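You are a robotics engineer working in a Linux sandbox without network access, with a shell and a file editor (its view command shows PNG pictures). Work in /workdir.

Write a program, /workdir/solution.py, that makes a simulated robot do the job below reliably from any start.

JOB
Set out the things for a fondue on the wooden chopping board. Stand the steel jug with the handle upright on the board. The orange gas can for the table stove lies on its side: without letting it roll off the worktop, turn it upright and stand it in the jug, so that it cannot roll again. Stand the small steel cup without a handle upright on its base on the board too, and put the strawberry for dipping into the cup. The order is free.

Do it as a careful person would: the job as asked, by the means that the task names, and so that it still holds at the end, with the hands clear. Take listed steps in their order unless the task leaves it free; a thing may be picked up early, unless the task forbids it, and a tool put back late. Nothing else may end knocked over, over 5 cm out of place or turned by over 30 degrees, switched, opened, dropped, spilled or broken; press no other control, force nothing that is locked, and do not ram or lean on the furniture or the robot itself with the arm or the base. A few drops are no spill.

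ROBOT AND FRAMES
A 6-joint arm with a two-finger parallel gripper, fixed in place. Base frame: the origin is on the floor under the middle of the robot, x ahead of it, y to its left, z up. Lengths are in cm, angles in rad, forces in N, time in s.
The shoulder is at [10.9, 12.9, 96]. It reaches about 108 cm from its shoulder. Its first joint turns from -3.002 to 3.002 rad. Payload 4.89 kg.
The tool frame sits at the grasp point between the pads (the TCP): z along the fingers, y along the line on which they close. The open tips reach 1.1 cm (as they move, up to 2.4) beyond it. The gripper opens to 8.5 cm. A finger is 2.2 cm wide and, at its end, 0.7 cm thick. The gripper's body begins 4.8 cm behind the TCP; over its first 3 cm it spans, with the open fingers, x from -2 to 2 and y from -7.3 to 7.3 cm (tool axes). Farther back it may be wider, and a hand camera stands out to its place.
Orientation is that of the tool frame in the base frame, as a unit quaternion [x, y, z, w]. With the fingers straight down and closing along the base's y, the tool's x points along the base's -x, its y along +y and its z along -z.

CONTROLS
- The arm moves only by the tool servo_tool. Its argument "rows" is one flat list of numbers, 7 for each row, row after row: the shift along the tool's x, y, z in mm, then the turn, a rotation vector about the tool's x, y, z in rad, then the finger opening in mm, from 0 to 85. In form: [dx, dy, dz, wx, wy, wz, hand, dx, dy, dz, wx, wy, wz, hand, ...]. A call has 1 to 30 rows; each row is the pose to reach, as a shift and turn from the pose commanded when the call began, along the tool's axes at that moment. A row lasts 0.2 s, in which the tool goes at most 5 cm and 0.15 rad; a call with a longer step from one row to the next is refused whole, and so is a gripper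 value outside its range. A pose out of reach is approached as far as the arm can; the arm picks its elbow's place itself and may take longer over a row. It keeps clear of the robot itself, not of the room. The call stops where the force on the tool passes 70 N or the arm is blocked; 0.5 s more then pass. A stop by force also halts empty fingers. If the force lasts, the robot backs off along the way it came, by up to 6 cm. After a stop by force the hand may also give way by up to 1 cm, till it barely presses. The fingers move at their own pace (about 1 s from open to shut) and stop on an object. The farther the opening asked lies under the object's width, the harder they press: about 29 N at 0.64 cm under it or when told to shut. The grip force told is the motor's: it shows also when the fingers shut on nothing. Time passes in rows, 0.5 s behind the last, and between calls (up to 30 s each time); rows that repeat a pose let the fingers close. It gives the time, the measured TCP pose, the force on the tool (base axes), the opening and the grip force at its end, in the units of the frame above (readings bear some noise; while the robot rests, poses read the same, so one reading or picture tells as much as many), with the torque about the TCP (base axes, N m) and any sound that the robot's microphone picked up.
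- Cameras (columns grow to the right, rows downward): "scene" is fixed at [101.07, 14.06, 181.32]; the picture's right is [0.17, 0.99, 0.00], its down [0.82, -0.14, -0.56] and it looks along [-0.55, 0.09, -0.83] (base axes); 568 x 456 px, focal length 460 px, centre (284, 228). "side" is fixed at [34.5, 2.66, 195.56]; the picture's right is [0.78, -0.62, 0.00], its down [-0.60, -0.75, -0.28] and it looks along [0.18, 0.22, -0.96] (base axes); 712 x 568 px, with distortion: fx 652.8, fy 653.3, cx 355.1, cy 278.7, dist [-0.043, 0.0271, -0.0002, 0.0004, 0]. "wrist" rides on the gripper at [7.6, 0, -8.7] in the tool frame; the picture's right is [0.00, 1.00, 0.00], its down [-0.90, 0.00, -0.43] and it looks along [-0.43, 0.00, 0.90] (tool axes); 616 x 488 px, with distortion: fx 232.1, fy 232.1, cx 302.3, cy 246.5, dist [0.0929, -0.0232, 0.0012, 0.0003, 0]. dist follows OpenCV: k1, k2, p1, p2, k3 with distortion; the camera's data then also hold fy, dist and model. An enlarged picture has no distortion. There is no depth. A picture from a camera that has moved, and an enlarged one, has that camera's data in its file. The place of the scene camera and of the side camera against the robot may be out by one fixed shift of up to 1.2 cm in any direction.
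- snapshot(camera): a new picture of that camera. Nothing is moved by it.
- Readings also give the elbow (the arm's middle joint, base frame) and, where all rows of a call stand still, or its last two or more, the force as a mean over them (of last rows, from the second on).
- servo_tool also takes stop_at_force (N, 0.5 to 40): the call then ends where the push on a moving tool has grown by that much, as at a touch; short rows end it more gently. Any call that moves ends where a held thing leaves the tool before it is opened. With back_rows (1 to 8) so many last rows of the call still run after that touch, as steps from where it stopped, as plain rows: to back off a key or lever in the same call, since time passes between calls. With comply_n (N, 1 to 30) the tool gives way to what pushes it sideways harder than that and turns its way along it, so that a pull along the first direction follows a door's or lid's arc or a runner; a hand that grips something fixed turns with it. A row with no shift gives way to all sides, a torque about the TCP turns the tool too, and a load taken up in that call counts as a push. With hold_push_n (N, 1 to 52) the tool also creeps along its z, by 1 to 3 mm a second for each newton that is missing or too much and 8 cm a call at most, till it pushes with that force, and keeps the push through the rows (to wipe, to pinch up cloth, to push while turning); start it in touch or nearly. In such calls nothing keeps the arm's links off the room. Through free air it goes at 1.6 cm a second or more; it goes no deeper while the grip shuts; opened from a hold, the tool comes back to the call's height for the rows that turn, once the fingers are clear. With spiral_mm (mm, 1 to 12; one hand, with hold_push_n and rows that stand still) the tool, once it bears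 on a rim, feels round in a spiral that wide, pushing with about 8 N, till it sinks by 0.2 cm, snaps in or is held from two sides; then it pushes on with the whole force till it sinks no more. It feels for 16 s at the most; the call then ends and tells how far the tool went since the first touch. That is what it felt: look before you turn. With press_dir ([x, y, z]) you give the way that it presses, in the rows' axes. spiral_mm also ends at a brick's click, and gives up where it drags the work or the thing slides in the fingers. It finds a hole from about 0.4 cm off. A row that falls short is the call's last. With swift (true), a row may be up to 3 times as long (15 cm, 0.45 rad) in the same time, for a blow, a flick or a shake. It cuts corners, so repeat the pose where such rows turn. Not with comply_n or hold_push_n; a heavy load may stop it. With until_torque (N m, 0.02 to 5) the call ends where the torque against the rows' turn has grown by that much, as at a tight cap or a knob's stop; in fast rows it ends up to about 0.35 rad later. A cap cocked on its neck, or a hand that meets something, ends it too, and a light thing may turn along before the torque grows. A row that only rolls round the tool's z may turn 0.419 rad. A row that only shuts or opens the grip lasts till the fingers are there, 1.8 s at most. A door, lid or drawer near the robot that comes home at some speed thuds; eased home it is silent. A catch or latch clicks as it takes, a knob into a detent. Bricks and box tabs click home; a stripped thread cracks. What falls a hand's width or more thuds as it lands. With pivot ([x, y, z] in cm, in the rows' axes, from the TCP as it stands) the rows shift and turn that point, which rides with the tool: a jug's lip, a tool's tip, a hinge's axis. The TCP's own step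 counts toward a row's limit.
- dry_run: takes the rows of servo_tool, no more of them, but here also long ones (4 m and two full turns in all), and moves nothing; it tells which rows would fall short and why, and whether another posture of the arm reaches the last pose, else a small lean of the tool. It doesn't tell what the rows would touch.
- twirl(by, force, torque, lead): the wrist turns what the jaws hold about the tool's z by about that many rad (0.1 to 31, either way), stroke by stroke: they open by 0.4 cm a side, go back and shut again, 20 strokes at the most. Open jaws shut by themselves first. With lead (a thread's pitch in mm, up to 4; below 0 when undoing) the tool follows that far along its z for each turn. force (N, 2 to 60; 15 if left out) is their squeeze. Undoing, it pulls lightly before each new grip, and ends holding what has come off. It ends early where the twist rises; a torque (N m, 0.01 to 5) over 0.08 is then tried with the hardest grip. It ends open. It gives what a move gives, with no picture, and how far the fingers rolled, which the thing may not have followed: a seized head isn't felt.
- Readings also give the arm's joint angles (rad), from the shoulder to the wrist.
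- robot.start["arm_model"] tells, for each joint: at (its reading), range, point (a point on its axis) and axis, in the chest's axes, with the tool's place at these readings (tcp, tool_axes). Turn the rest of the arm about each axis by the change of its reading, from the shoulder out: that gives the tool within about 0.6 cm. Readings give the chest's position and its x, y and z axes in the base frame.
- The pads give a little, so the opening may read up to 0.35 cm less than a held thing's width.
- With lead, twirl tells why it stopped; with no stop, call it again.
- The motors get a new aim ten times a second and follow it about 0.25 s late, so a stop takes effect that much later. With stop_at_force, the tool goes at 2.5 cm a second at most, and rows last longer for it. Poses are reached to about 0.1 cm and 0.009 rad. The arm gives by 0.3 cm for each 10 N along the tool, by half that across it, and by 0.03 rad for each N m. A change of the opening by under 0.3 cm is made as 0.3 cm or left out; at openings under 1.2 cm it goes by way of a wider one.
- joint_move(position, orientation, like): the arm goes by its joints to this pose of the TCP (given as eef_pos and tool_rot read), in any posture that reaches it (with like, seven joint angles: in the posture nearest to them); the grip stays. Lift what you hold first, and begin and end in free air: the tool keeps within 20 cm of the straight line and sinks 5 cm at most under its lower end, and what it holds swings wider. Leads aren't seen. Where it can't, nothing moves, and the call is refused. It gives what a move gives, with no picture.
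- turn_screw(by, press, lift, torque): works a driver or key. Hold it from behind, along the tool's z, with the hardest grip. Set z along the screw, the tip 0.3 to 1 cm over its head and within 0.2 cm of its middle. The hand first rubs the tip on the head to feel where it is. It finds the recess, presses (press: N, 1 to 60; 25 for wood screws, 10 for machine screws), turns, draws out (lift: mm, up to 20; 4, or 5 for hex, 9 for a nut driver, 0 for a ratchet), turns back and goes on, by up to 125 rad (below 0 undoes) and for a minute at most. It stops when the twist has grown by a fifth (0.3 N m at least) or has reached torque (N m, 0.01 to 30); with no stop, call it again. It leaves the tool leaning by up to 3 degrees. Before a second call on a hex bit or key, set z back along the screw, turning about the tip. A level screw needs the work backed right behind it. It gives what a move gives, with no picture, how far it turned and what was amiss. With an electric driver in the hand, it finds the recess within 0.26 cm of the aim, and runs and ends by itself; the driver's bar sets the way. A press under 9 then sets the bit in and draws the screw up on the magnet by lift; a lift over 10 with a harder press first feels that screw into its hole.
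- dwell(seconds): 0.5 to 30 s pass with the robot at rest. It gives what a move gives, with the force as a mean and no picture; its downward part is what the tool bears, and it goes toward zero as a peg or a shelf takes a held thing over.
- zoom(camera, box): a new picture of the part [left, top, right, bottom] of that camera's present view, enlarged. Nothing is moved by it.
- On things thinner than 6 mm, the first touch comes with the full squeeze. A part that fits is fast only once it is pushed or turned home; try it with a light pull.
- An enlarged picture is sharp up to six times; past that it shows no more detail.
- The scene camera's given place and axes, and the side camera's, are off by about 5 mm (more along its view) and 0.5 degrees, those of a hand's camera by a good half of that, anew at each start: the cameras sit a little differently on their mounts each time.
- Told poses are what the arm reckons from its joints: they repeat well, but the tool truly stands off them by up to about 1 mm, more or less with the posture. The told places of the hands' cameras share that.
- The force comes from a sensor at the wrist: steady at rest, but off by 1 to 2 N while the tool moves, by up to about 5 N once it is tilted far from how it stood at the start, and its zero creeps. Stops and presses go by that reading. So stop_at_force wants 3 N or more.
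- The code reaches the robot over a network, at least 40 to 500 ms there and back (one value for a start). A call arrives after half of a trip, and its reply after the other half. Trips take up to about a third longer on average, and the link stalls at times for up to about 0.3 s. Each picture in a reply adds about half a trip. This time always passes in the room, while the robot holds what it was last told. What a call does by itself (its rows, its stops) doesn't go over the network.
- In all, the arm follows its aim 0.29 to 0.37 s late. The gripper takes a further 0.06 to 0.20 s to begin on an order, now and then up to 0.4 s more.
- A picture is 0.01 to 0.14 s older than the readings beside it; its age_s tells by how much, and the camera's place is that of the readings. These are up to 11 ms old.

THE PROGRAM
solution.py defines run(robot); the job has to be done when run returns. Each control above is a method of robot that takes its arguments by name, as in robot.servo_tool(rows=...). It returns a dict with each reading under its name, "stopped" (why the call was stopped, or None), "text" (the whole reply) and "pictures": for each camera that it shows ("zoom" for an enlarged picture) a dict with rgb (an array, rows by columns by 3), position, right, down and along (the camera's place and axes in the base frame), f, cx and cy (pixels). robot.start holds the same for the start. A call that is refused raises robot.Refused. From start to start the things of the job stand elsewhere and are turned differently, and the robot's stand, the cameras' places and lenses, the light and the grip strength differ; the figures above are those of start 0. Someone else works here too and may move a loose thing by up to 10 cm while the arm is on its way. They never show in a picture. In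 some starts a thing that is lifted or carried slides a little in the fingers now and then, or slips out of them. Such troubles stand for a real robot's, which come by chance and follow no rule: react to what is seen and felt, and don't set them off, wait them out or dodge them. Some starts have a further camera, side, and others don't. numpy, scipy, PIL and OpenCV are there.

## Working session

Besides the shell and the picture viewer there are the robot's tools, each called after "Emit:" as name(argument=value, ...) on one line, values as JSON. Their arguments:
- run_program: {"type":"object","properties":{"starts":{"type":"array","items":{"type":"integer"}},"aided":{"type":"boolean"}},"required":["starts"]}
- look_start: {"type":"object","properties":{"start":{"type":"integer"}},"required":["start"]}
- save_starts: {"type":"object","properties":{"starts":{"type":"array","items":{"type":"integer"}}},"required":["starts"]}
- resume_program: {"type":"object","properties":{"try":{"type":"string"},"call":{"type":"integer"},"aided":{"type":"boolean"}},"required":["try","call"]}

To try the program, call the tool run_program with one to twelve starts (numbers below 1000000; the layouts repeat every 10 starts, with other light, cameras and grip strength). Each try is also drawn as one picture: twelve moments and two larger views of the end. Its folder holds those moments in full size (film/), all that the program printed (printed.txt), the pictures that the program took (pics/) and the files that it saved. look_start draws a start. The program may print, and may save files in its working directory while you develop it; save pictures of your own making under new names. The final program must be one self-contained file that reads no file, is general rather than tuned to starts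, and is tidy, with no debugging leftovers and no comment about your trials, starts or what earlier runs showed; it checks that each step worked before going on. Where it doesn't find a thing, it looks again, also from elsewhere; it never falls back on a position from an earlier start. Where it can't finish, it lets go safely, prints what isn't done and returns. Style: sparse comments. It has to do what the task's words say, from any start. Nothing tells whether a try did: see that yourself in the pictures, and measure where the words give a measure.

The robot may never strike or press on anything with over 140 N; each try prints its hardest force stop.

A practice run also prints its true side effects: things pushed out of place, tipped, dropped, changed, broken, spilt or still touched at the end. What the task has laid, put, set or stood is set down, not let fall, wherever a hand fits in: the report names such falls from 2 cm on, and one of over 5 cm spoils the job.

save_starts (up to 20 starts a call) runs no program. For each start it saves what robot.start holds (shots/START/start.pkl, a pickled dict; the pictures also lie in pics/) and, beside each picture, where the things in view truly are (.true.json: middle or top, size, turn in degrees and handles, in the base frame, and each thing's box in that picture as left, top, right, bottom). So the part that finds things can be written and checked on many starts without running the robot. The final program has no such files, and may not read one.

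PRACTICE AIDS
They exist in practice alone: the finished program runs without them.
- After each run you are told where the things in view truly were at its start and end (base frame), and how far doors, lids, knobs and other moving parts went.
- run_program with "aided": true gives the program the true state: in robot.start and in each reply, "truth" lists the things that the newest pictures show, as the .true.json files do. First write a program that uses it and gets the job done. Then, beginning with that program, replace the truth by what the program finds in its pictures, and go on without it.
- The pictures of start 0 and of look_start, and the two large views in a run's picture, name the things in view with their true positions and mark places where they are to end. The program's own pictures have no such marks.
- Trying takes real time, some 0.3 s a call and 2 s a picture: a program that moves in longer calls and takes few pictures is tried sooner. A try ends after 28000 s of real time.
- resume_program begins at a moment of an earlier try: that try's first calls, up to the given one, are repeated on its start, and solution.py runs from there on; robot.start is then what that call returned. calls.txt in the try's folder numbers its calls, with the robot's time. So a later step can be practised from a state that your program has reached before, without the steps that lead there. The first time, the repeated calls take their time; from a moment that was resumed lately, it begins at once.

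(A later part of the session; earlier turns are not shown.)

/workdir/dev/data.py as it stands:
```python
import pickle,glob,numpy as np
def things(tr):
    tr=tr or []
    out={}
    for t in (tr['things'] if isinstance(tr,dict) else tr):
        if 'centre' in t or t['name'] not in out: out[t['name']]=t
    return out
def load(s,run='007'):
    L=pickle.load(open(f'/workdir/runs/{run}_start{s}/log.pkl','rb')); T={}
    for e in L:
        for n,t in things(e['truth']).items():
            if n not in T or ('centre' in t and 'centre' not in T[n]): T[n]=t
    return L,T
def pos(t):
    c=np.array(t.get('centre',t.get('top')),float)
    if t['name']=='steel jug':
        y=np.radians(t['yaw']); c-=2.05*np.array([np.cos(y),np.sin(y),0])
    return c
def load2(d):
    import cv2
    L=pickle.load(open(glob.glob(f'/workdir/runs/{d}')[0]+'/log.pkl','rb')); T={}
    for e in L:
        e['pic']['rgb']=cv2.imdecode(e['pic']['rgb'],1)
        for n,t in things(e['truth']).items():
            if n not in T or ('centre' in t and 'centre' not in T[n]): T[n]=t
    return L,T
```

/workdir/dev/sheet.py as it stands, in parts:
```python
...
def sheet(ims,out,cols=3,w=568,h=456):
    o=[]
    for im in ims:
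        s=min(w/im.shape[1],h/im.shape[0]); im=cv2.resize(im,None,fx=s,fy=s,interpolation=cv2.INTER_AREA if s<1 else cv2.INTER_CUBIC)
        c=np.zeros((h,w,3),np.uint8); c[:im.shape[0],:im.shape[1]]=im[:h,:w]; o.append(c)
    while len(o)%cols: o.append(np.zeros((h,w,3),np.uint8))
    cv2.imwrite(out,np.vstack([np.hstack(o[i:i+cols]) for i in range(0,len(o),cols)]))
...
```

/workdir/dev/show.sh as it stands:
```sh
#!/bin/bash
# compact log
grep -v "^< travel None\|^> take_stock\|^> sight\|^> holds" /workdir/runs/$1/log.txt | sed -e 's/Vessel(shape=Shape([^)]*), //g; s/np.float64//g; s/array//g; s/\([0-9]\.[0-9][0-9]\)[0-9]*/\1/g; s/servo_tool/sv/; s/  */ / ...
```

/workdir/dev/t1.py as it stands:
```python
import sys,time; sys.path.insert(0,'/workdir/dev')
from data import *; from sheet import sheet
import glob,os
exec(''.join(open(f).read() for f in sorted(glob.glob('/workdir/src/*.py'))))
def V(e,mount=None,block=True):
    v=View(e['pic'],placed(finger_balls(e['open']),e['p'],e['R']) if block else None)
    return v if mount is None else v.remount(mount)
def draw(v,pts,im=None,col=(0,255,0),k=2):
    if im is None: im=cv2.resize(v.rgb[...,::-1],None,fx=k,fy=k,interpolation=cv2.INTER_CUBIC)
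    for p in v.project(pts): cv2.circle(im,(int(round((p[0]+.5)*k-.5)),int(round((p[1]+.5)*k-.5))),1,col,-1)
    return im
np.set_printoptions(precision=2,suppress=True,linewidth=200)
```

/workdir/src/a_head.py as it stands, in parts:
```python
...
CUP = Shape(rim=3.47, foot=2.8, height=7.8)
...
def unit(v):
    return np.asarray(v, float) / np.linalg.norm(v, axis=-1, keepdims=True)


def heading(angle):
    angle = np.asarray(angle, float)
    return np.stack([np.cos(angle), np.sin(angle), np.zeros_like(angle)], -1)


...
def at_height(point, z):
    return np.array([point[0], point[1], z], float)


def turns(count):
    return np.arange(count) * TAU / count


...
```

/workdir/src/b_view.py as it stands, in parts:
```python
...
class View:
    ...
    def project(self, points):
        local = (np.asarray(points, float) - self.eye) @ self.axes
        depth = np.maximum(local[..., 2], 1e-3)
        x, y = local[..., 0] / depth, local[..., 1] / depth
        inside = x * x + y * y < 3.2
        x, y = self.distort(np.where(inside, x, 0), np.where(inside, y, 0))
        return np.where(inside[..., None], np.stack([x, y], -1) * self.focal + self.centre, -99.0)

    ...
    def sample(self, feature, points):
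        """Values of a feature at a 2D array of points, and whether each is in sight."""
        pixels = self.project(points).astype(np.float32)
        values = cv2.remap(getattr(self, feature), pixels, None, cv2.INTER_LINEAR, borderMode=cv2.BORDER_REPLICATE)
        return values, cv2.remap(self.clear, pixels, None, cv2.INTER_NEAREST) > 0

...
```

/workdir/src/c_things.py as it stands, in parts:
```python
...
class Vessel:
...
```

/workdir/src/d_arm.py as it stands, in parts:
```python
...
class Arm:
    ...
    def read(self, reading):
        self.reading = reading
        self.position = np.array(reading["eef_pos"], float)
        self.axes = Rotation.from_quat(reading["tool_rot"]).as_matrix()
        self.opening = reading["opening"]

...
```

Emit:
run_program(starts=[27,26,28,29], aided=true)

```text
start 27: the program ran to its end; ended at 345 s after 171 calls; force stops 0; side effects: none; picture: runs/018_start27/film.png
truly, at the start (base frame, cm): steel jug middle [83.4, 10.8, 96.5], turned -144.0 degrees; chopping board top [40.9, 36.5, 92.9], turned 136.0 degrees; butane cartridge middle [50.1, 56.1, 93.7], turned 45.0 degrees; jug top [85.1, 12.0, 90.9], turned -144.0 degrees; steel cup middle [67.0, 11.6, 94.4], turned -37.0 degrees; strawberry middle [50.7, 9.6, 91.5], turned 131.0 degrees
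truly, at the end (base frame, cm): steel jug middle [34.3, 40.9, 99.0], turned -143.0 degrees; chopping board top [40.9, 36.5, 92.9], turned 136.0 degrees; butane cartridge middle [35.8, 42.2, 102.6], turned 40.0 degrees; jug top [35.9, 42.2, 93.4], turned -143.0 degrees; steel cup middle [48.0, 29.5, 96.9], turned -40.0 degrees; strawberry middle [48.0, 29.2, 94.4], turned 131.0 degrees; chopping board middle [40.9, 36.5, 91.7], turned 136.0 degrees; sesame oil bottle middle [66.5, 51.0, 102.0], turned -106.0 degrees
truly, parts that move: top island spatula drawer slides from 0 (shut) to 610 (open) mm: 0 at the start, 0 to 0 on the way, 0 at the end
Setback: no clear way for the hand.

start 26: the program crashed; ended at 580 s after 368 calls; force stops 0; side effects: none; picture: runs/018_start26/film.png
truly, at the start (base frame, cm): steel jug middle [89.5, 29.4, 96.5], turned 45.0 degrees; chopping board top [44.9, 37.1, 92.9], turned -18.0 degrees; butane cartridge middle [67.4, 54.3, 93.7], turned 45.0 degrees; jug top [88.0, 27.9, 90.9], turned 45.0 degrees; steel cup middle [88.7, 8.3, 94.4], turned 59.0 degrees; strawberry middle [67.7, 7.1, 91.5], turned -89.0 degrees
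truly, at the end (base frame, cm): steel jug middle [51.6, 36.4, 99.0], turned 98.0 degrees; chopping board top [44.9, 37.1, 92.9], turned -18.0 degrees; butane cartridge middle [51.9, 34.4, 102.6], turned 90.0 degrees; jug top [51.9, 34.3, 93.4], turned 98.0 degrees; steel cup middle [35.3, 40.1, 96.9], turned 85.0 degrees; strawberry middle [35.5, 39.9, 94.4], turned -88.0 degrees
Setback: the berry is out of sight.
Setback: the berry is out of sight.
Setback: the berry is out of sight.
Setback: the berry is out of sight.
Setback: the berry is out of sight.
Setback: the berry is out of sight.
Setback: the berry is out of sight.
Setback: the berry is out of sight.
Setback: the berry is out of sight.
Setback: the berry is out of sight.
Setback: the berry is out of sight.
Setback: the berry is out of sight.
Setback: the berry is out of sight.
Setback: the berry is out of sight.
Setback: the berry is out of sight.
Setback: the berry is out of sight.
Traceback (most recent call last):
  File "solution.py", line 1450, in run
    try: _run(_Robot(robot))
         ~~~~^^^^^^^^^^^^^^^
  File "solution.py", line 1398, in run
    job.carry_out()
    ~~~~~~~~~~~~~^^
  File "solution.py", line 1375, in carry_out
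    self.survey()
    ~~~~~~~~~~~^^
  File "solution.py", line 969, in survey
    views += [self.overview(azimuth, radius + 2 * shift, height, tilt) for azimuth, radius, tilt in stops]
              ~~~~~~~~~~~~~^^^^^^^^^^^^^^^^^^^^^^^^^^^^^^^^^^^^^^^^^^^
  File "solution.py", line 916, in overview
    self.travel(goal)
    ~~~~~~~~~~~^^^^^^
  File "solution.py", line 1429, in g
    try: r = f(s, *a, **k)
             ~^^^^^^^^^^^^
  File "solution.py", line 897, in travel
    slipped = self.arm.move(*self.route(goal), step=4.0 if self.load is None else 2.5)
  File "solution.py", line 782, in move
    stopped = self.servo(part, **options)
  File "solution.py", line 769, in servo
    self.read(self.robot.servo_tool(rows=np.vstack([rows, rows[-1]]).ravel().tolist(), **options))
              ~~~~~~~~~~~~~~~~~~~~~^^^^^^^^^^^^^^^^^^^^^^^^^^^^^^^^^^^^^^^^^^^^^^^^^^^^^^^^^^^^^^
  File "solution.py", line 1415, in call
    if s.n > 450 or _tm.time() - s.t0 > 1400: raise RuntimeError('watchdog')
                                              ^^^^^^^^^^^^^^^^^^^^^^^^^^^^^^
RuntimeError: watchdog

start 28: the program ran to its end; ended at 212 s after 133 calls; force stops 0; side effects: none; picture: runs/018_start28/film.png
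truly, at the start (base frame, cm): steel jug middle [63.8, 29.8, 96.5], turned 45.0 degrees; chopping board top [30.1, 33.0, 92.9], turned -37.0 degrees; butane cartridge middle [41.6, 54.7, 93.7], turned 45.0 degrees; jug top [62.3, 28.4, 90.9], turned 45.0 degrees; steel cup middle [67.2, 13.6, 94.4], turned -10.0 degrees; strawberry middle [53.1, -5.4, 91.5], turned 46.0 degrees; chopping board middle [30.1, 33.0, 91.7], turned -37.0 degrees; sesame oil bottle middle [58.1, 49.6, 102.0], turned -106.0 degrees; steel mixing bowl middle [45.3, 68.0, 94.3], turned -45.0 degrees
truly, at the end (base frame, cm): steel jug middle [25.6, 36.4, 99.0], turned -40.0 degrees; chopping board top [30.1, 33.0, 92.9], turned -37.0 degrees; butane cartridge middle [24.0, 37.8, 102.6], turned -165.0 degrees; jug top [24.0, 37.7, 93.4], turned -40.0 degrees; steel cup middle [38.2, 27.1, 96.9], turned -10.0 degrees; strawberry middle [38.2, 27.3, 94.4], turned 88.0 degrees; chopping board middle [30.1, 33.0, 91.7], turned -37.0 degrees; sesame oil bottle middle [58.1, 49.6, 102.0], turned -106.0 degrees; soy sauce bottle middle [68.7, 47.4, 100.5], turned -100.0 degrees; steel mixing bowl middle [45.3, 68.0, 94.3], turned -45.0 degrees
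truly, parts that move: top island spatula drawer slides from 0 (shut) to 610 (open) mm: 0 at the start, 0 to 0 on the way, 0 at the end

start 29: the program ran to its end; ended at 521 s after 321 calls; force stops 0; side effects: none; picture: runs/018_start29/film.png
truly, at the start (base frame, cm): steel jug middle [88.5, 16.0, 96.5], turned -26.0 degrees; chopping board top [40.8, 34.7, 92.9], turned -22.0 degrees; butane cartridge middle [61.5, 60.5, 93.7], turned 45.0 degrees; jug top [86.7, 16.9, 90.9], turned -26.0 degrees; steel cup middle [67.7, 4.9, 94.4], turned -47.0 degrees; strawberry middle [78.9, -7.2, 91.5], turned -70.0 degrees
truly, at the end (base frame, cm): steel jug middle [48.3, 31.5, 99.0], turned -25.0 degrees; chopping board top [40.8, 34.7, 92.9], turned -22.0 degrees; butane cartridge middle [55.9, 62.8, 93.7], turned 51.0 degrees; jug top [46.5, 32.4, 93.4], turned -25.0 degrees; steel cup middle [31.1, 38.2, 96.9], turned -24.0 degrees; strawberry middle [30.9, 38.3, 94.4], turned -61.0 degrees; sesame oil bottle middle [78.0, 55.4, 102.0], turned -106.0 degrees
truly, parts that move: top island spatula drawer slides from 0 (shut) to 610 (open) mm: 0 at the start, 0 to 0 on the way, 0 at the end
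Setback: the fingers did not get around the jug.
Setback: no room to grasp the can.
Setback: no room to grasp the can.
Setback: the cup is out of sight.
Setback: no room to grasp the can.
Setback: no room to grasp the can.
Setback: no room to grasp the can.
Setback: no room to grasp the can.
Not done: the gas can is not standing in the jug.
```

```bash
cd /workdir; dev/show.sh 018_start27 170 | grep -B12 -A2 "no clear way" | head -24; echo; dev/show.sh 018_start26 170 | grep -B14 -A3 "berry is out" | head -24; echo;  dev/show.sh 018_start29 200 | awk '/home_in jug/{f=1} f' | grep -v "snapshot\|fit" | head -50
```

```text
 fit redness [1.14, 0.09, -0.03, -0.0] 0.92
 fit redness [0.63, -0.56, 0.02, -0.0] 0.45
 fit redness [1.15, 0.14, -0.03, -0.0] 0.92
 fit redness [1.37, 0.55, -0.01, -0.0] 0.38
< can_in_hand Can(base=([12.67, 0.04, 5.96]), axis=([-0.91, -0. , -0.42]))
 fit shine [23.01, 31.72, 90.43] 0.0
 fit chill [36.31, 41.91, 92.92] 0.66
 fit shine [35.98, 41.97, 92.93] 0.81
< seek_jug Can(base=([12.67, 0.04, 5.96]), axis=([-0.91, -0. , -0.42]))
> way_into_jug [w273 c8]
< way_into_jug [35.94, 42.16, 107.29, 0.27, 1.14]
> travel [35.94, 42.16, 121.49, 0.27, 1.14] [w273 c8]
< travel SETBACK no clear way for the hand
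> recover [w273 c8]
< holds True

 fit shine [51.78, 34.52, 92.94] 0.29
< sight (0.11, foot=([51.78, 34.52, 92.94]), votes=([-0.7 , -0.7 , -0.69, -0.63, -0.61, -0.66, -0.65, -0.66, -0.77, -0.81, -0.86, -0.9 , -0.9 , -0.89, -0.87, -0.89, -0.93
 1.51, 1. , 0.25, -0.3 , -0.65, -0.75, -0.63, -0.56, -0.42, -0.3 , -0.33, -0.3 , -0.34, -0.4 , -0.36, -0.3 , -0.21, -0.15, -0.12, -0.18, -0.26, -0.35, -0.44, -0.46, -0.52
 -1.06, -1. , -0.95, -0.85, -0.75, -0.7 , -0.62, -0.57, -0.49, -0.38, -0.29, -0.16, -0.05, -0. , -0.02, -0.01, -0.03, -0.01, -0.02, -0.06, -0.1 , -0.15, -0.17, -0.18, -0.
 -0.29, -0.3 , -0.33, -0.38, -0.37, -0.39, -0.4 , -0.42, -0.47, -0.57, -0.61, -0.68, -0.75, -0.77, -0.77, -0.76, -0.78, -0.76])))
 fit redness [60.69, 38.84, 96.14, 0.58, -0.0] 0.41
 fit redness [59.4, 37.76, 96.14, 3.68, -0.0] 0.37
 fit redness [52.0, 34.65, 0.0, -0.0] 0.6
< sight (0.09, Can(base=([52. , 34.65, 93.14]), axis=([ 0., -0., 1.])))
 fit shine [46.16, 52.96, 90.44] 0.0
 fit chill [35.15, 40.26, 92.91] 0.96
 fit shine [35.17, 40.19, 92.92] 0.65
< sight (0.02, foot=([35.17, 40.19, 92.92]), votes=None))
< sight (None, Berry(centre=([35.16, 40.21, 94.73]), angle=0.0))
< review SETBACK the berry is out of sight
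> recover [w597 c11]
 #127 sv 2 8 t 213.8 [43.49, 37.43, 124.4] op 2.79 0.1 F [-0.4, -0.2, -0.2] 
< recover None
--
 fit shine [51.85, 34.5, 92.93] 0.28
< sight (0.15, foot=([51.85, 34.5 , 92.93]), votes=([-0.8 , -0.8 , -0.81, -0.73, -0.71, -0.8 , -0.76, -0.74, -0.86, -0.9 , -0.91, -0.91, -0.89, -0.88, -0.85, -0.88, -0.89
 1.77, 1.09, 0.05, -0.64, -0.94, -1.02, -0.81, -0.57, -0.32, -0.17, -0.26, -0.29, -0.36, -0.47, -0.44, -0.36, -0.2 , -0.11, -0.07, -0.19, -0.36, -0.52, -0.68, -0.77, -0.8
 -1.38, -1.37, -1.26, -1.03, -0.77, -0.57, -0.44, -0.38, -0.32, -0.26, -0.24, -0.17, -0.16, -0.17, -0.2 , -0.18, -0.16, -0.11, -0.09, -0.11, -0.13, -0.17, -0.19, -0.24, -
 -0.49, -0.5 , -0.5 , -0.51, -0.48, -0.49, -0.54, -0.61, -0.7 , -0.81, -0.87, -0.95, -1.03, -1.08, -1.06, -1.01, -1.02, -0.93])))

> home_in jug [w77 c6]
> travel [90.43, 14.72, 111.54, 1.05, 0.25] [w77 c6]
 #18 sv 17 t 34.0 [90.44, 14.74, 111.48] op 8.51 0.1 F [-1.1, -0.3, 0.2] 
< sight (0.25, foot=([86.67, 16.88, 90.62]), votes=([-1.24, -1.35, -1.43, -1.45, -1.46, -1.51, -1.58, -1.6 , -1.53, -1.42, -1.37, -1.4 , -1.46, -1.39, -1.24, -1.08, -0.79, -0.57, -0.54, -0.46, -0.49, 
 -0.46, -0.45, -0.46, -0.49, -0.51, -0.42, -0.37, -0.35, -0.41, -0.44, -0.42, -0.38, -0.34, -0.32, -0.26, -0.23, -0.25, -0.23, -0.2 , -0.03, 0.2 , 0.5 , 0.67, 0.68, 0.51, 0.31, 0.18, 0.28, 0.53, 0.74,
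 0.29, 0.37, 0.43, 0.45, 0.41, 0.39, 0.18, -0.16, -0.35, -0.61, -0.69, -0.73, -0.74, -0.78, -0.74, -0.55, -0.47, -0.31, -0.23, -0.23, -0.31, -0.4 , -0.54, -0.6 , -0.6 , -0.56, -0.44, -0.31, -0.32, -0.
 -0.77, -0.92, -1.09, -1.25, -1.32, -1.28, -0.82, -0.12, 0.48, 0.79, 0.85, 0.26, -0.39, -0.82, -1.18, -1.27, -1.22, -1.17])))
> travel [90.64, 14.59, 106.82, 1.05, 0.25] [w92 c7]
 #20 sv 3 t 35.9 [90.61, 14.61, 106.88] op 8.51 0.1 F [-1.3, 0.2, 1.2] 
< sight (0.03, foot=([86.7 , 16.88, 90.6 ]), votes=([-0.99, -1.08, -1.15, -1.16, -1.17, -1.21, -1.26, -1.28, -1.23, -1.13, -1.1 , -1.12, -1.17, -1.11, -0.99, -0.86, -0.64, -0.45, -0.43, -0.37, -0.39, 
 -0.37, -0.36, -0.37, -0.4 , -0.41, -0.33, -0.29, -0.28, -0.33, -0.35, -0.33, -0.3 , -0.27, -0.25, -0.2 , -0.18, -0.2 , -0.19, -0.16, -0.02, 0.16, 0.4 , 0.54, 0.55, 0.41, 0.24, 0.14, 0.22, 0.43, 0.59,
 0.23, 0.3 , 0.34, 0.36, 0.33, 0.31, 0.14, -0.13, -0.28, -0.49, -0.55, -0.59, -0.59, -0.62, -0.59, -0.44, -0.38, -0.24, -0.18, -0.19, -0.25, -0.32, -0.43, -0.48, -0.48, -0.45, -0.35, -0.25, -0.26, -0.
 -0.62, -0.74, -0.87, -1. , -1.06, -1.02, -0.65, -0.1 , 0.38, 0.63, 0.68, 0.2 , -0.32, -0.66, -0.94, -1.01, -0.97, -0.94])))
 #22 sv 2 t 38.1 [90.63, 14.55, 106.8] op 3.2 0.1 F [-1.0, 0.8, 1.1] 
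 #23 sv 2 t 39.4 [90.63, 14.55, 106.8] op 3.2 0.0 F [-0.71, 0.64, 1.23] 
 #24 sv 12 5 t 41.8 [90.74, 14.56, 104.0] op 3.2 0.3 F [-0.6, 0.3, 2.7] stopped in row 9: the force on the tool 
 #25 sv 2 t 43.1 [90.59, 14.61, 106.72] op 3.2 0.0 F [0.1, -0.2, 0.9] 
< sight (0.01, foot=([86.7 , 16.89, 90.61]), votes=([-0.79, -0.87, -0.92, -0.93, -0.94, -0.97, -1.01, -1.02, -0.98, -0.91, -0.88, -0.9 , -0.94, -0.89, -0.79, -0.69, -0.51, -0.36, -0.34, -0.3 , -0.32, 
 -0.3 , -0.29, -0.3 , -0.32, -0.33, -0.27, -0.24, -0.23, -0.26, -0.28, -0.27, -0.24, -0.22, -0.2 , -0.16, -0.15, -0.16, -0.15, -0.13, -0.02, 0.13, 0.32, 0.43, 0.44, 0.33, 0.2 , 0.11, 0.18, 0.34, 0.47,
 0.18, 0.24, 0.27, 0.29, 0.26, 0.25, 0.11, -0.1 , -0.22, -0.39, -0.44, -0.47, -0.47, -0.5 , -0.47, -0.35, -0.3 , -0.2 , -0.15, -0.15, -0.2 , -0.25, -0.34, -0.39, -0.39, -0.36, -0.28, -0.2 , -0.21, -0.
 -0.49, -0.59, -0.69, -0.8 , -0.85, -0.82, -0.52, -0.08, 0.31, 0.5 , 0.55, 0.16, -0.25, -0.52, -0.76, -0.81, -0.78, -0.75])))
 #27 sv 2 t 44.7 [90.7, 14.64, 106.82] op 3.2 0.0 F [-0.6, -0.4, 0.5] 
 #28 sv 2 t 46.0 [90.69, 14.64, 106.83] op 3.2 0.1 F [-0.77, -0.32, 0.59] 
 #29 sv 12 5 t 48.4 [90.75, 14.58, 104.0] op 3.2 0.5 F [-0.8, -0.3, 2.5] stopped in row 9: the force on the tool 
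 #30 sv 2 t 49.7 [90.58, 14.61, 106.79] op 3.2 0.2 F [-0.6, 0.3, 0.2] 
< sight (0.01, foot=([86.69, 16.9 , 90.62]), votes=([-0.63, -0.69, -0.73, -0.74, -0.75, -0.77, -0.81, -0.82, -0.79, -0.72, -0.7 , -0.72, -0.75, -0.71, -0.63, -0.55, -0.41, -0.29, -0.28, -0.24, -0.25, 
 -0.24, -0.23, -0.24, -0.25, -0.26, -0.21, -0.19, -0.18, -0.21, -0.22, -0.21, -0.19, -0.17, -0.16, -0.13, -0.12, -0.13, -0.12, -0.1 , -0.01, 0.1 , 0.25, 0.34, 0.35, 0.26, 0.16, 0.09, 0.14, 0.27, 0.38,
 0.15, 0.19, 0.22, 0.23, 0.21, 0.2 , 0.09, -0.08, -0.18, -0.31, -0.35, -0.38, -0.38, -0.4 , -0.38, -0.28, -0.24, -0.16, -0.12, -0.12, -0.16, -0.2 , -0.28, -0.31, -0.31, -0.29, -0.23, -0.16, -0.16, -0.
 -0.39, -0.47, -0.56, -0.64, -0.68, -0.65, -0.42, -0.06, 0.24, 0.4 , 0.44, 0.13, -0.2 , -0.42, -0.6 , -0.65, -0.62, -0.6 ])))
 #32 sv 2 t 51.2 [90.68, 14.58, 106.83] op 3.2 0.1 F [-0.8, -0.3, 0.6] 
 #33 sv 2 t 52.5 [90.67, 14.58, 106.84] op 3.2 0.1 F [-0.6, -0.25, 0.41] 
 #34 sv 12 5 t 55.0 [90.7, 14.57, 104.0] op 3.2 0.4 F [-0.6, -0.4, 1.8] stopped in row 9: the force on the tool 
 #35 sv 2 t 56.2 [90.6, 14.62, 106.81] op 3.2 0.1 F [-1.1, 0.1, 0.4] 
< sight (0.03, foot=([86.71, 16.91, 90.6 ]), votes=([-0.51, -0.55, -0.59, -0.59, -0.6 , -0.62, -0.65, -0.66, -0.63, -0.58, -0.56, -0.57, -0.6 , -0.57, -0.51, -0.44, -0.33, -0.23, -0.22, -0.19, -0.2 , 
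 -0.19, -0.18, -0.19, -0.2 , -0.21, -0.17, -0.15, -0.14, -0.17, -0.18, -0.17, -0.15, -0.14, -0.13, -0.1 , -0.09, -0.1 , -0.1 , -0.08, -0.01, 0.08, 0.2 , 0.27, 0.28, 0.21, 0.13, 0.07, 0.11, 0.22, 0.3 ,
 0.12, 0.15, 0.17, 0.18, 0.17, 0.16, 0.07, -0.07, -0.14, -0.25, -0.28, -0.3 , -0.3 , -0.32, -0.3 , -0.23, -0.19, -0.13, -0.09, -0.1 , -0.13, -0.16, -0.22, -0.25, -0.25, -0.23, -0.18, -0.13, -0.13, -0.
 -0.32, -0.38, -0.44, -0.51, -0.54, -0.52, -0.33, -0.05, 0.2 , 0.32, 0.35, 0.1 , -0.16, -0.34, -0.48, -0.52, -0.5 , -0.48])))
 #37 sv 2 t 57.8 [90.71, 14.67, 106.78] op 3.2 0.0 F [-0.8, 0.4, 1.2] 
 #38 sv 2 t 59.0 [90.72, 14.66, 106.8] op 3.2 0.1 F [-0.9, 0.1, 0.98] 
 #39 sv 12 5 t 61.5 [90.74, 14.63, 104.02] op 3.2 0.3 F [-1.2, 0.3, 2.4] stopped in row 9: the force on the tool 
 #40 sv 2 t 62.8 [90.63, 14.57, 106.76] op 3.2 0.1 F [-0.4, 0.3, 0.6] 
< sight (0.01, foot=([86.71, 16.89, 90.6 ]), votes=([-0.41, -0.44, -0.47, -0.47, -0.48, -0.5 , -0.52, -0.52, -0.5 , -0.46, -0.45, -0.46, -0.48, -0.46, -0.41, -0.35, -0.26, -0.19, -0.18, -0.15, -0.16, 
 -0.15, -0.15, -0.15, -0.16, -0.17, -0.14, -0.12, -0.12, -0.13, -0.14, -0.14, -0.12, -0.11, -0.1 , -0.08, -0.07, -0.08, -0.08, -0.07, -0.01, 0.06, 0.16, 0.22, 0.22, 0.17, 0.1 , 0.06, 0.09, 0.17, 0.24,
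 0.09, 0.12, 0.14, 0.15, 0.14, 0.13, 0.06, -0.05, -0.11, -0.2 , -0.23, -0.24, -0.24, -0.26, -0.24, -0.18, -0.15, -0.1 , -0.08, -0.08, -0.1 , -0.13, -0.18, -0.2 , -0.2 , -0.19, -0.14, -0.1 , -0.11, -0.
 -0.25, -0.3 , -0.36, -0.41, -0.43, -0.42, -0.27, -0.04, 0.16, 0.26, 0.28, 0.08, -0.13, -0.27, -0.39, -0.42, -0.4 , -0.38])))
 #42 sv 2 t 64.3 [90.63, 14.56, 106.74] op 3.2 0.0 F [-1.0, 0.0, 0.7] 
 #43 sv 2 t 65.6 [90.62, 14.57, 106.76] op 3.2 0.0 F [-0.9, 0.17, 0.66] 
 #44 sv 11 5 t 68.0 [90.68, 14.59, 104.02] op 3.2 0.1 F [-0.8, -0.4, 1.9] stopped in row 8: the force on the tool 
 #45 sv 2 t 69.2 [90.66, 14.67, 106.79] op 3.2 0.1 F [0.0, 0.4, 0.8] 
< sight (0.02, foot=([86.72, 16.9 , 90.62]), votes=([-0.32, -0.35, -0.38, -0.38, -0.38, -0.4 , -0.41, -0.42, -0.4 , -0.37, -0.36, -0.37, -0.38, -0.37, -0.32, -0.28, -0.21, -0.15, -0.14, -0.12, -0.13, 
```

```bash
cd /workdir; dev/show.sh 018_start29 400 | grep -B12 -A1 "no room" | head -34;  dev/show.sh 018_start29 170 | grep -B14 -A1 "cup is out" | head -24; grep "take_stock (" runs/018_start29/log.txt | sed 's/.*}, //' | head -4
```

```text
 fit redness [49.87, 39.98, 96.37, 0.0, 0.0] 0.0
 fit redness [48.67, 39.98, 96.37, 3.14, 0.0] 0.0
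< sight (0.24, Can(base=([54.9 , 67.05, 93.77]), axis=([ 0.71, -0.7 , 0. ])))
> travel [64.88, 57.23, 100.82, -0.78, -0.45] [w401 c12]
 #97 sv 3 t 156.0 [64.83, 57.26, 100.89] op 8.48 0.1 F [0.2, 0.0, 0.4] 
 #98 snapshot pic 29
 fit redness [54.11, 64.26, 93.85, 2.46, 0.01] 0.78
 fit redness [55.88, 62.83, 93.84, 5.6, -0.0] 1.0
 fit redness [58.49, 54.06, 0.0, 0.0] 0.0
 fit redness [50.59, 47.17, 96.38, 2.76, 0.0] 0.67
 fit redness [52.14, 46.54, 96.37, 5.9, -0.0] 0.7
< sight (6.05, Can(base=([48.69, 68.65, 93.84]), axis=([ 0.78, -0.63, -0. ])))
< home_in SETBACK no room to grasp the can
> recover [w408 c13]
--
 fit redness [55.65, 62.73, 93.94, 5.6, 0.01] 0.97
 fit redness [3.5, 49.26, 0.0, 0.0] 0.0
 fit redness [22.15, 36.5, 96.37, 1.19, -0.0] 0.24
 fit redness [21.43, 34.72, 96.37, 4.33, -0.0] 0.2
 fit shine [67.47, 5.05, 90.61] 0.57
 fit chill [46.59, 34.29, 93.18] 0.23
 fit shine [46.64, 34.2, 93.17] 0.15
< take_stock ({'jug': foot=([46.29, 32.49, 93.1 ]), votes=([-0.57, -0.63, -0.7 , -0.71, -0.71, -0.7 , -0.68, -0.68, -0.71, -0.76, -0.83, -0.9 , -0.99, -1.02, -0.99, -0.95, -0.78, -0.6 , -0.52, -0.47, -0.5 , -0.57, -0.64, -0.74, -0.83, -0.89, -0.88, -0.83, -0.81, -0.8 , -0.78, -0.76, -0.74, -0.74,
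 -0.69, -0.67, -0.66, -0.63, -0.56, -0.47, -0.43, -0.4 , -0.37, -0.35, -0.32, -0.3 , -0.25, -0.2 , -0.14, -0.11, -0.09, -0.02, 0.08, 0.21, 0.25, 0.25, 0.12, -0.03, -0.11, -0.12, -0.12, -0.2 , -0.3 , -0.4 , -0.5 , -0.55, -0.55, -0.53,
 -0.49, -0.46, -0.54, -0.66, -0.73, -0.76, -0.77, -0.78, -0.73, -0.71, -0.65, -0.58, -0.49, -0.38, -0.3 , -0.19, -0.17, -0.15, -0.18, -0.21, -0.22, -0.27, -0.32, -0.35, -0.36, -0.33, -0.32, -0.28, -0.32, -0.39, -0.4 , -0.41, -0.41, -0.41,
 -0.42, -0.47, -0.52, -0.59, -0.51, -0.42, -0.04, 0.77, 1.35, 1.71, 1.93, 1.35, 0.7 , 0.15, -0.4 , -0.58, -0.55, -0.53])), 'can': Can(base=([48.48, 68.58, 93.87]), axis=([ 0.77, -0.63, 0.01])), 'cup': foot=([67.47, 5.05, 90.61]), votes=None), 'berry': Berry(centre=([78.36, -6.89, 92.07]), angle=(0.71))}, [[99.5, 35.5], [78.0, 55.5], [78.0, 55.5], [88.0, 53.0], [88.0, 53.0]])
> home_in can [w465 c17]
< home_in SETBACK no room to grasp the can
> recover [w465 c17]
--
< put_into_cup None
> review cup berry [w954 c26]
> travel [32.33, 40.16, 124.67, 0.99, 0.0] [w954 c26]
 #226 sv 7 t 373.7 [32.26, 40.15, 124.65] op 2.91 0.1 F [0.4, 0.3, 0.7] 
 #161 snapshot pic 52
< holds True
< take None
> put_into_cup [w678 c22]
> travel [30.97, 38.23, 107.77, 0.87, 0.0] [w678 c22]
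 #162 sv 25 t 265.9 [36.31, 30.14, 106.52] op 2.85 0.7 F [-0.2, -0.3, 0.5] 
 #163 sv 5 t 267.8 [30.92, 38.26, 107.81] op 2.85 0.7 F [-0.2, -0.6, 0.3] 
 #164 snapshot pic 53
< holds True
 #165 snapshot pic 54
 fit shine [19.97, 46.98, 90.67] 0.0
 fit chill [38.97, 32.73, 93.17] 0.0
 fit shine [38.97, 32.73, 93.17] 0.0
< sight (None, foot=([30.97, 38.23, 93.11]), votes=None))
< put_into_cup SETBACK the cup is out of sight
> recover [w703 c22]
< take_stock ({'jug': Vessel(shape=Shape(rim=4.65, foot=4.3, height=12.0), foot=array([86.72, 17.35, 90.47]), votes=array([-0.97, -0.97, -0.94, -0.9 , -0.89, -0.93, -0.95, -0.97, -0.93, -0.84, -0.78, -0.69, -0.61, -0.51, -0.39, -0.33, -0.28, -0.29, -0.36, -0.4 , -0.42, -0.43, -0.42, -0.41, -0.37, -0.35, -0.34, -0.33, -0.33, -0.29, -0.28, -0.24, -0.21, -0.16,
< take_stock ({'jug': Vessel(shape=Shape(rim=4.65, foot=4.3, height=12.0), foot=array([86.46, 17.01, 90.55]), votes=array([-1.76, -1.75, -1.71, -1.64, -1.64, -1.71, -1.74, -1.79, -1.71, -1.57, -1.46, -1.33, -1.21, -1.03, -0.8 , -0.68, -0.58, -0.61, -0.73, -0.78, -0.82, -0.82, -0.79, -0.77, -0.66, -0.61, -0.58, -0.56, -0.6 , -0.55, -0.51, -0.43, -0.38, -0.28,
< take_stock ({'jug': Vessel(shape=Shape(rim=4.65, foot=4.3, height=12.0), foot=array([86.44, 17.  , 90.56]), votes=array([-1.08, -1.12, -1.16, -1.12, -1.07, -0.99, -0.84, -0.82, -0.87, -0.93, -0.96, -0.93, -0.9 , -0.84, -0.79, -0.71, -0.59, -0.48, -0.45, -0.44, -0.42, -0.43, -0.4 , -0.41, -0.41, -0.41, -0.4 , -0.39, -0.39, -0.36, -0.34, -0.26, -0.2 , -0.13,
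< take_stock ({'jug': Vessel(shape=Shape(rim=4.65, foot=4.3, height=12.0), foot=array([46.29, 32.49, 93.1 ]), votes=array([-0.57, -0.63, -0.7 , -0.71, -0.71, -0.7 , -0.68, -0.68, -0.71, -0.76, -0.83, -0.9 , -0.99, -1.02, -0.99, -0.95, -0.78, -0.6 , -0.52, -0.47, -0.5 , -0.57, -0.64, -0.74, -0.83, -0.89, -0.88, -0.83, -0.81, -0.8 , -0.78, -0.76, -0.74, -0.74,
```

```bash
cd /workdir; cat >> dev/wrap.py <<'E'
Vessel.__repr__ = lambda s: 'V(%s h%s)' % (np.round(s.foot, 2), None if s.votes is None else round(np.degrees(s.handle)))
E
dev/show.sh 018_start26 100 | grep -B28 "berry is out" | grep snapshot | head -1; cat > dev/t12.py <<'E'
exec(open('dev/t1.py').read())
L,T=load2('018_start29'); L2,_=load2('018_start26')
n=[i for i,e in enumerate(L2) if abs(e['p'][0]-43.5)<.3 and abs(e['p'][2]-124.4)<.3][0]; print(n)
ims=[L[i]['pic']['rgb'][...,::-1] for i in (8,29,54)]+[L2[n]['pic']['rgb'][...,::-1]]
sheet(ims,'v/a.png',2,770,610)
e=L2[n]; v=V(e,e['mount']); cup=Vessel(CUP,np.array([35.17,40.19,92.92])); mouth=at_height(cup.foot,cup.top)
pts=mouth + np.linspace(0.5, 3.0, 6)[:, None, None] * heading(turns(24))
print(unit(v.eye-mouth), v.sample('red',pts)[0].mean())
p=v.project(mouth).astype(int); h,s,val=[x[p[1]-20:p[1]+20,p[0]-20:p[0]+20] for x in v.hsv]
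m=(h<14)&(s>.35); print(m.sum(), np.percentile(s[m],[10,50,90]),np.percentile(val[m],[10,50,90]))
E
python3 dev/t12.py
```

```text
 #124 snapshot pic 36
37
[ 0.09 -0.24  0.97] 0.043592665
164 [0.81 0.87 0.91] [0.15 0.18 0.22]
```

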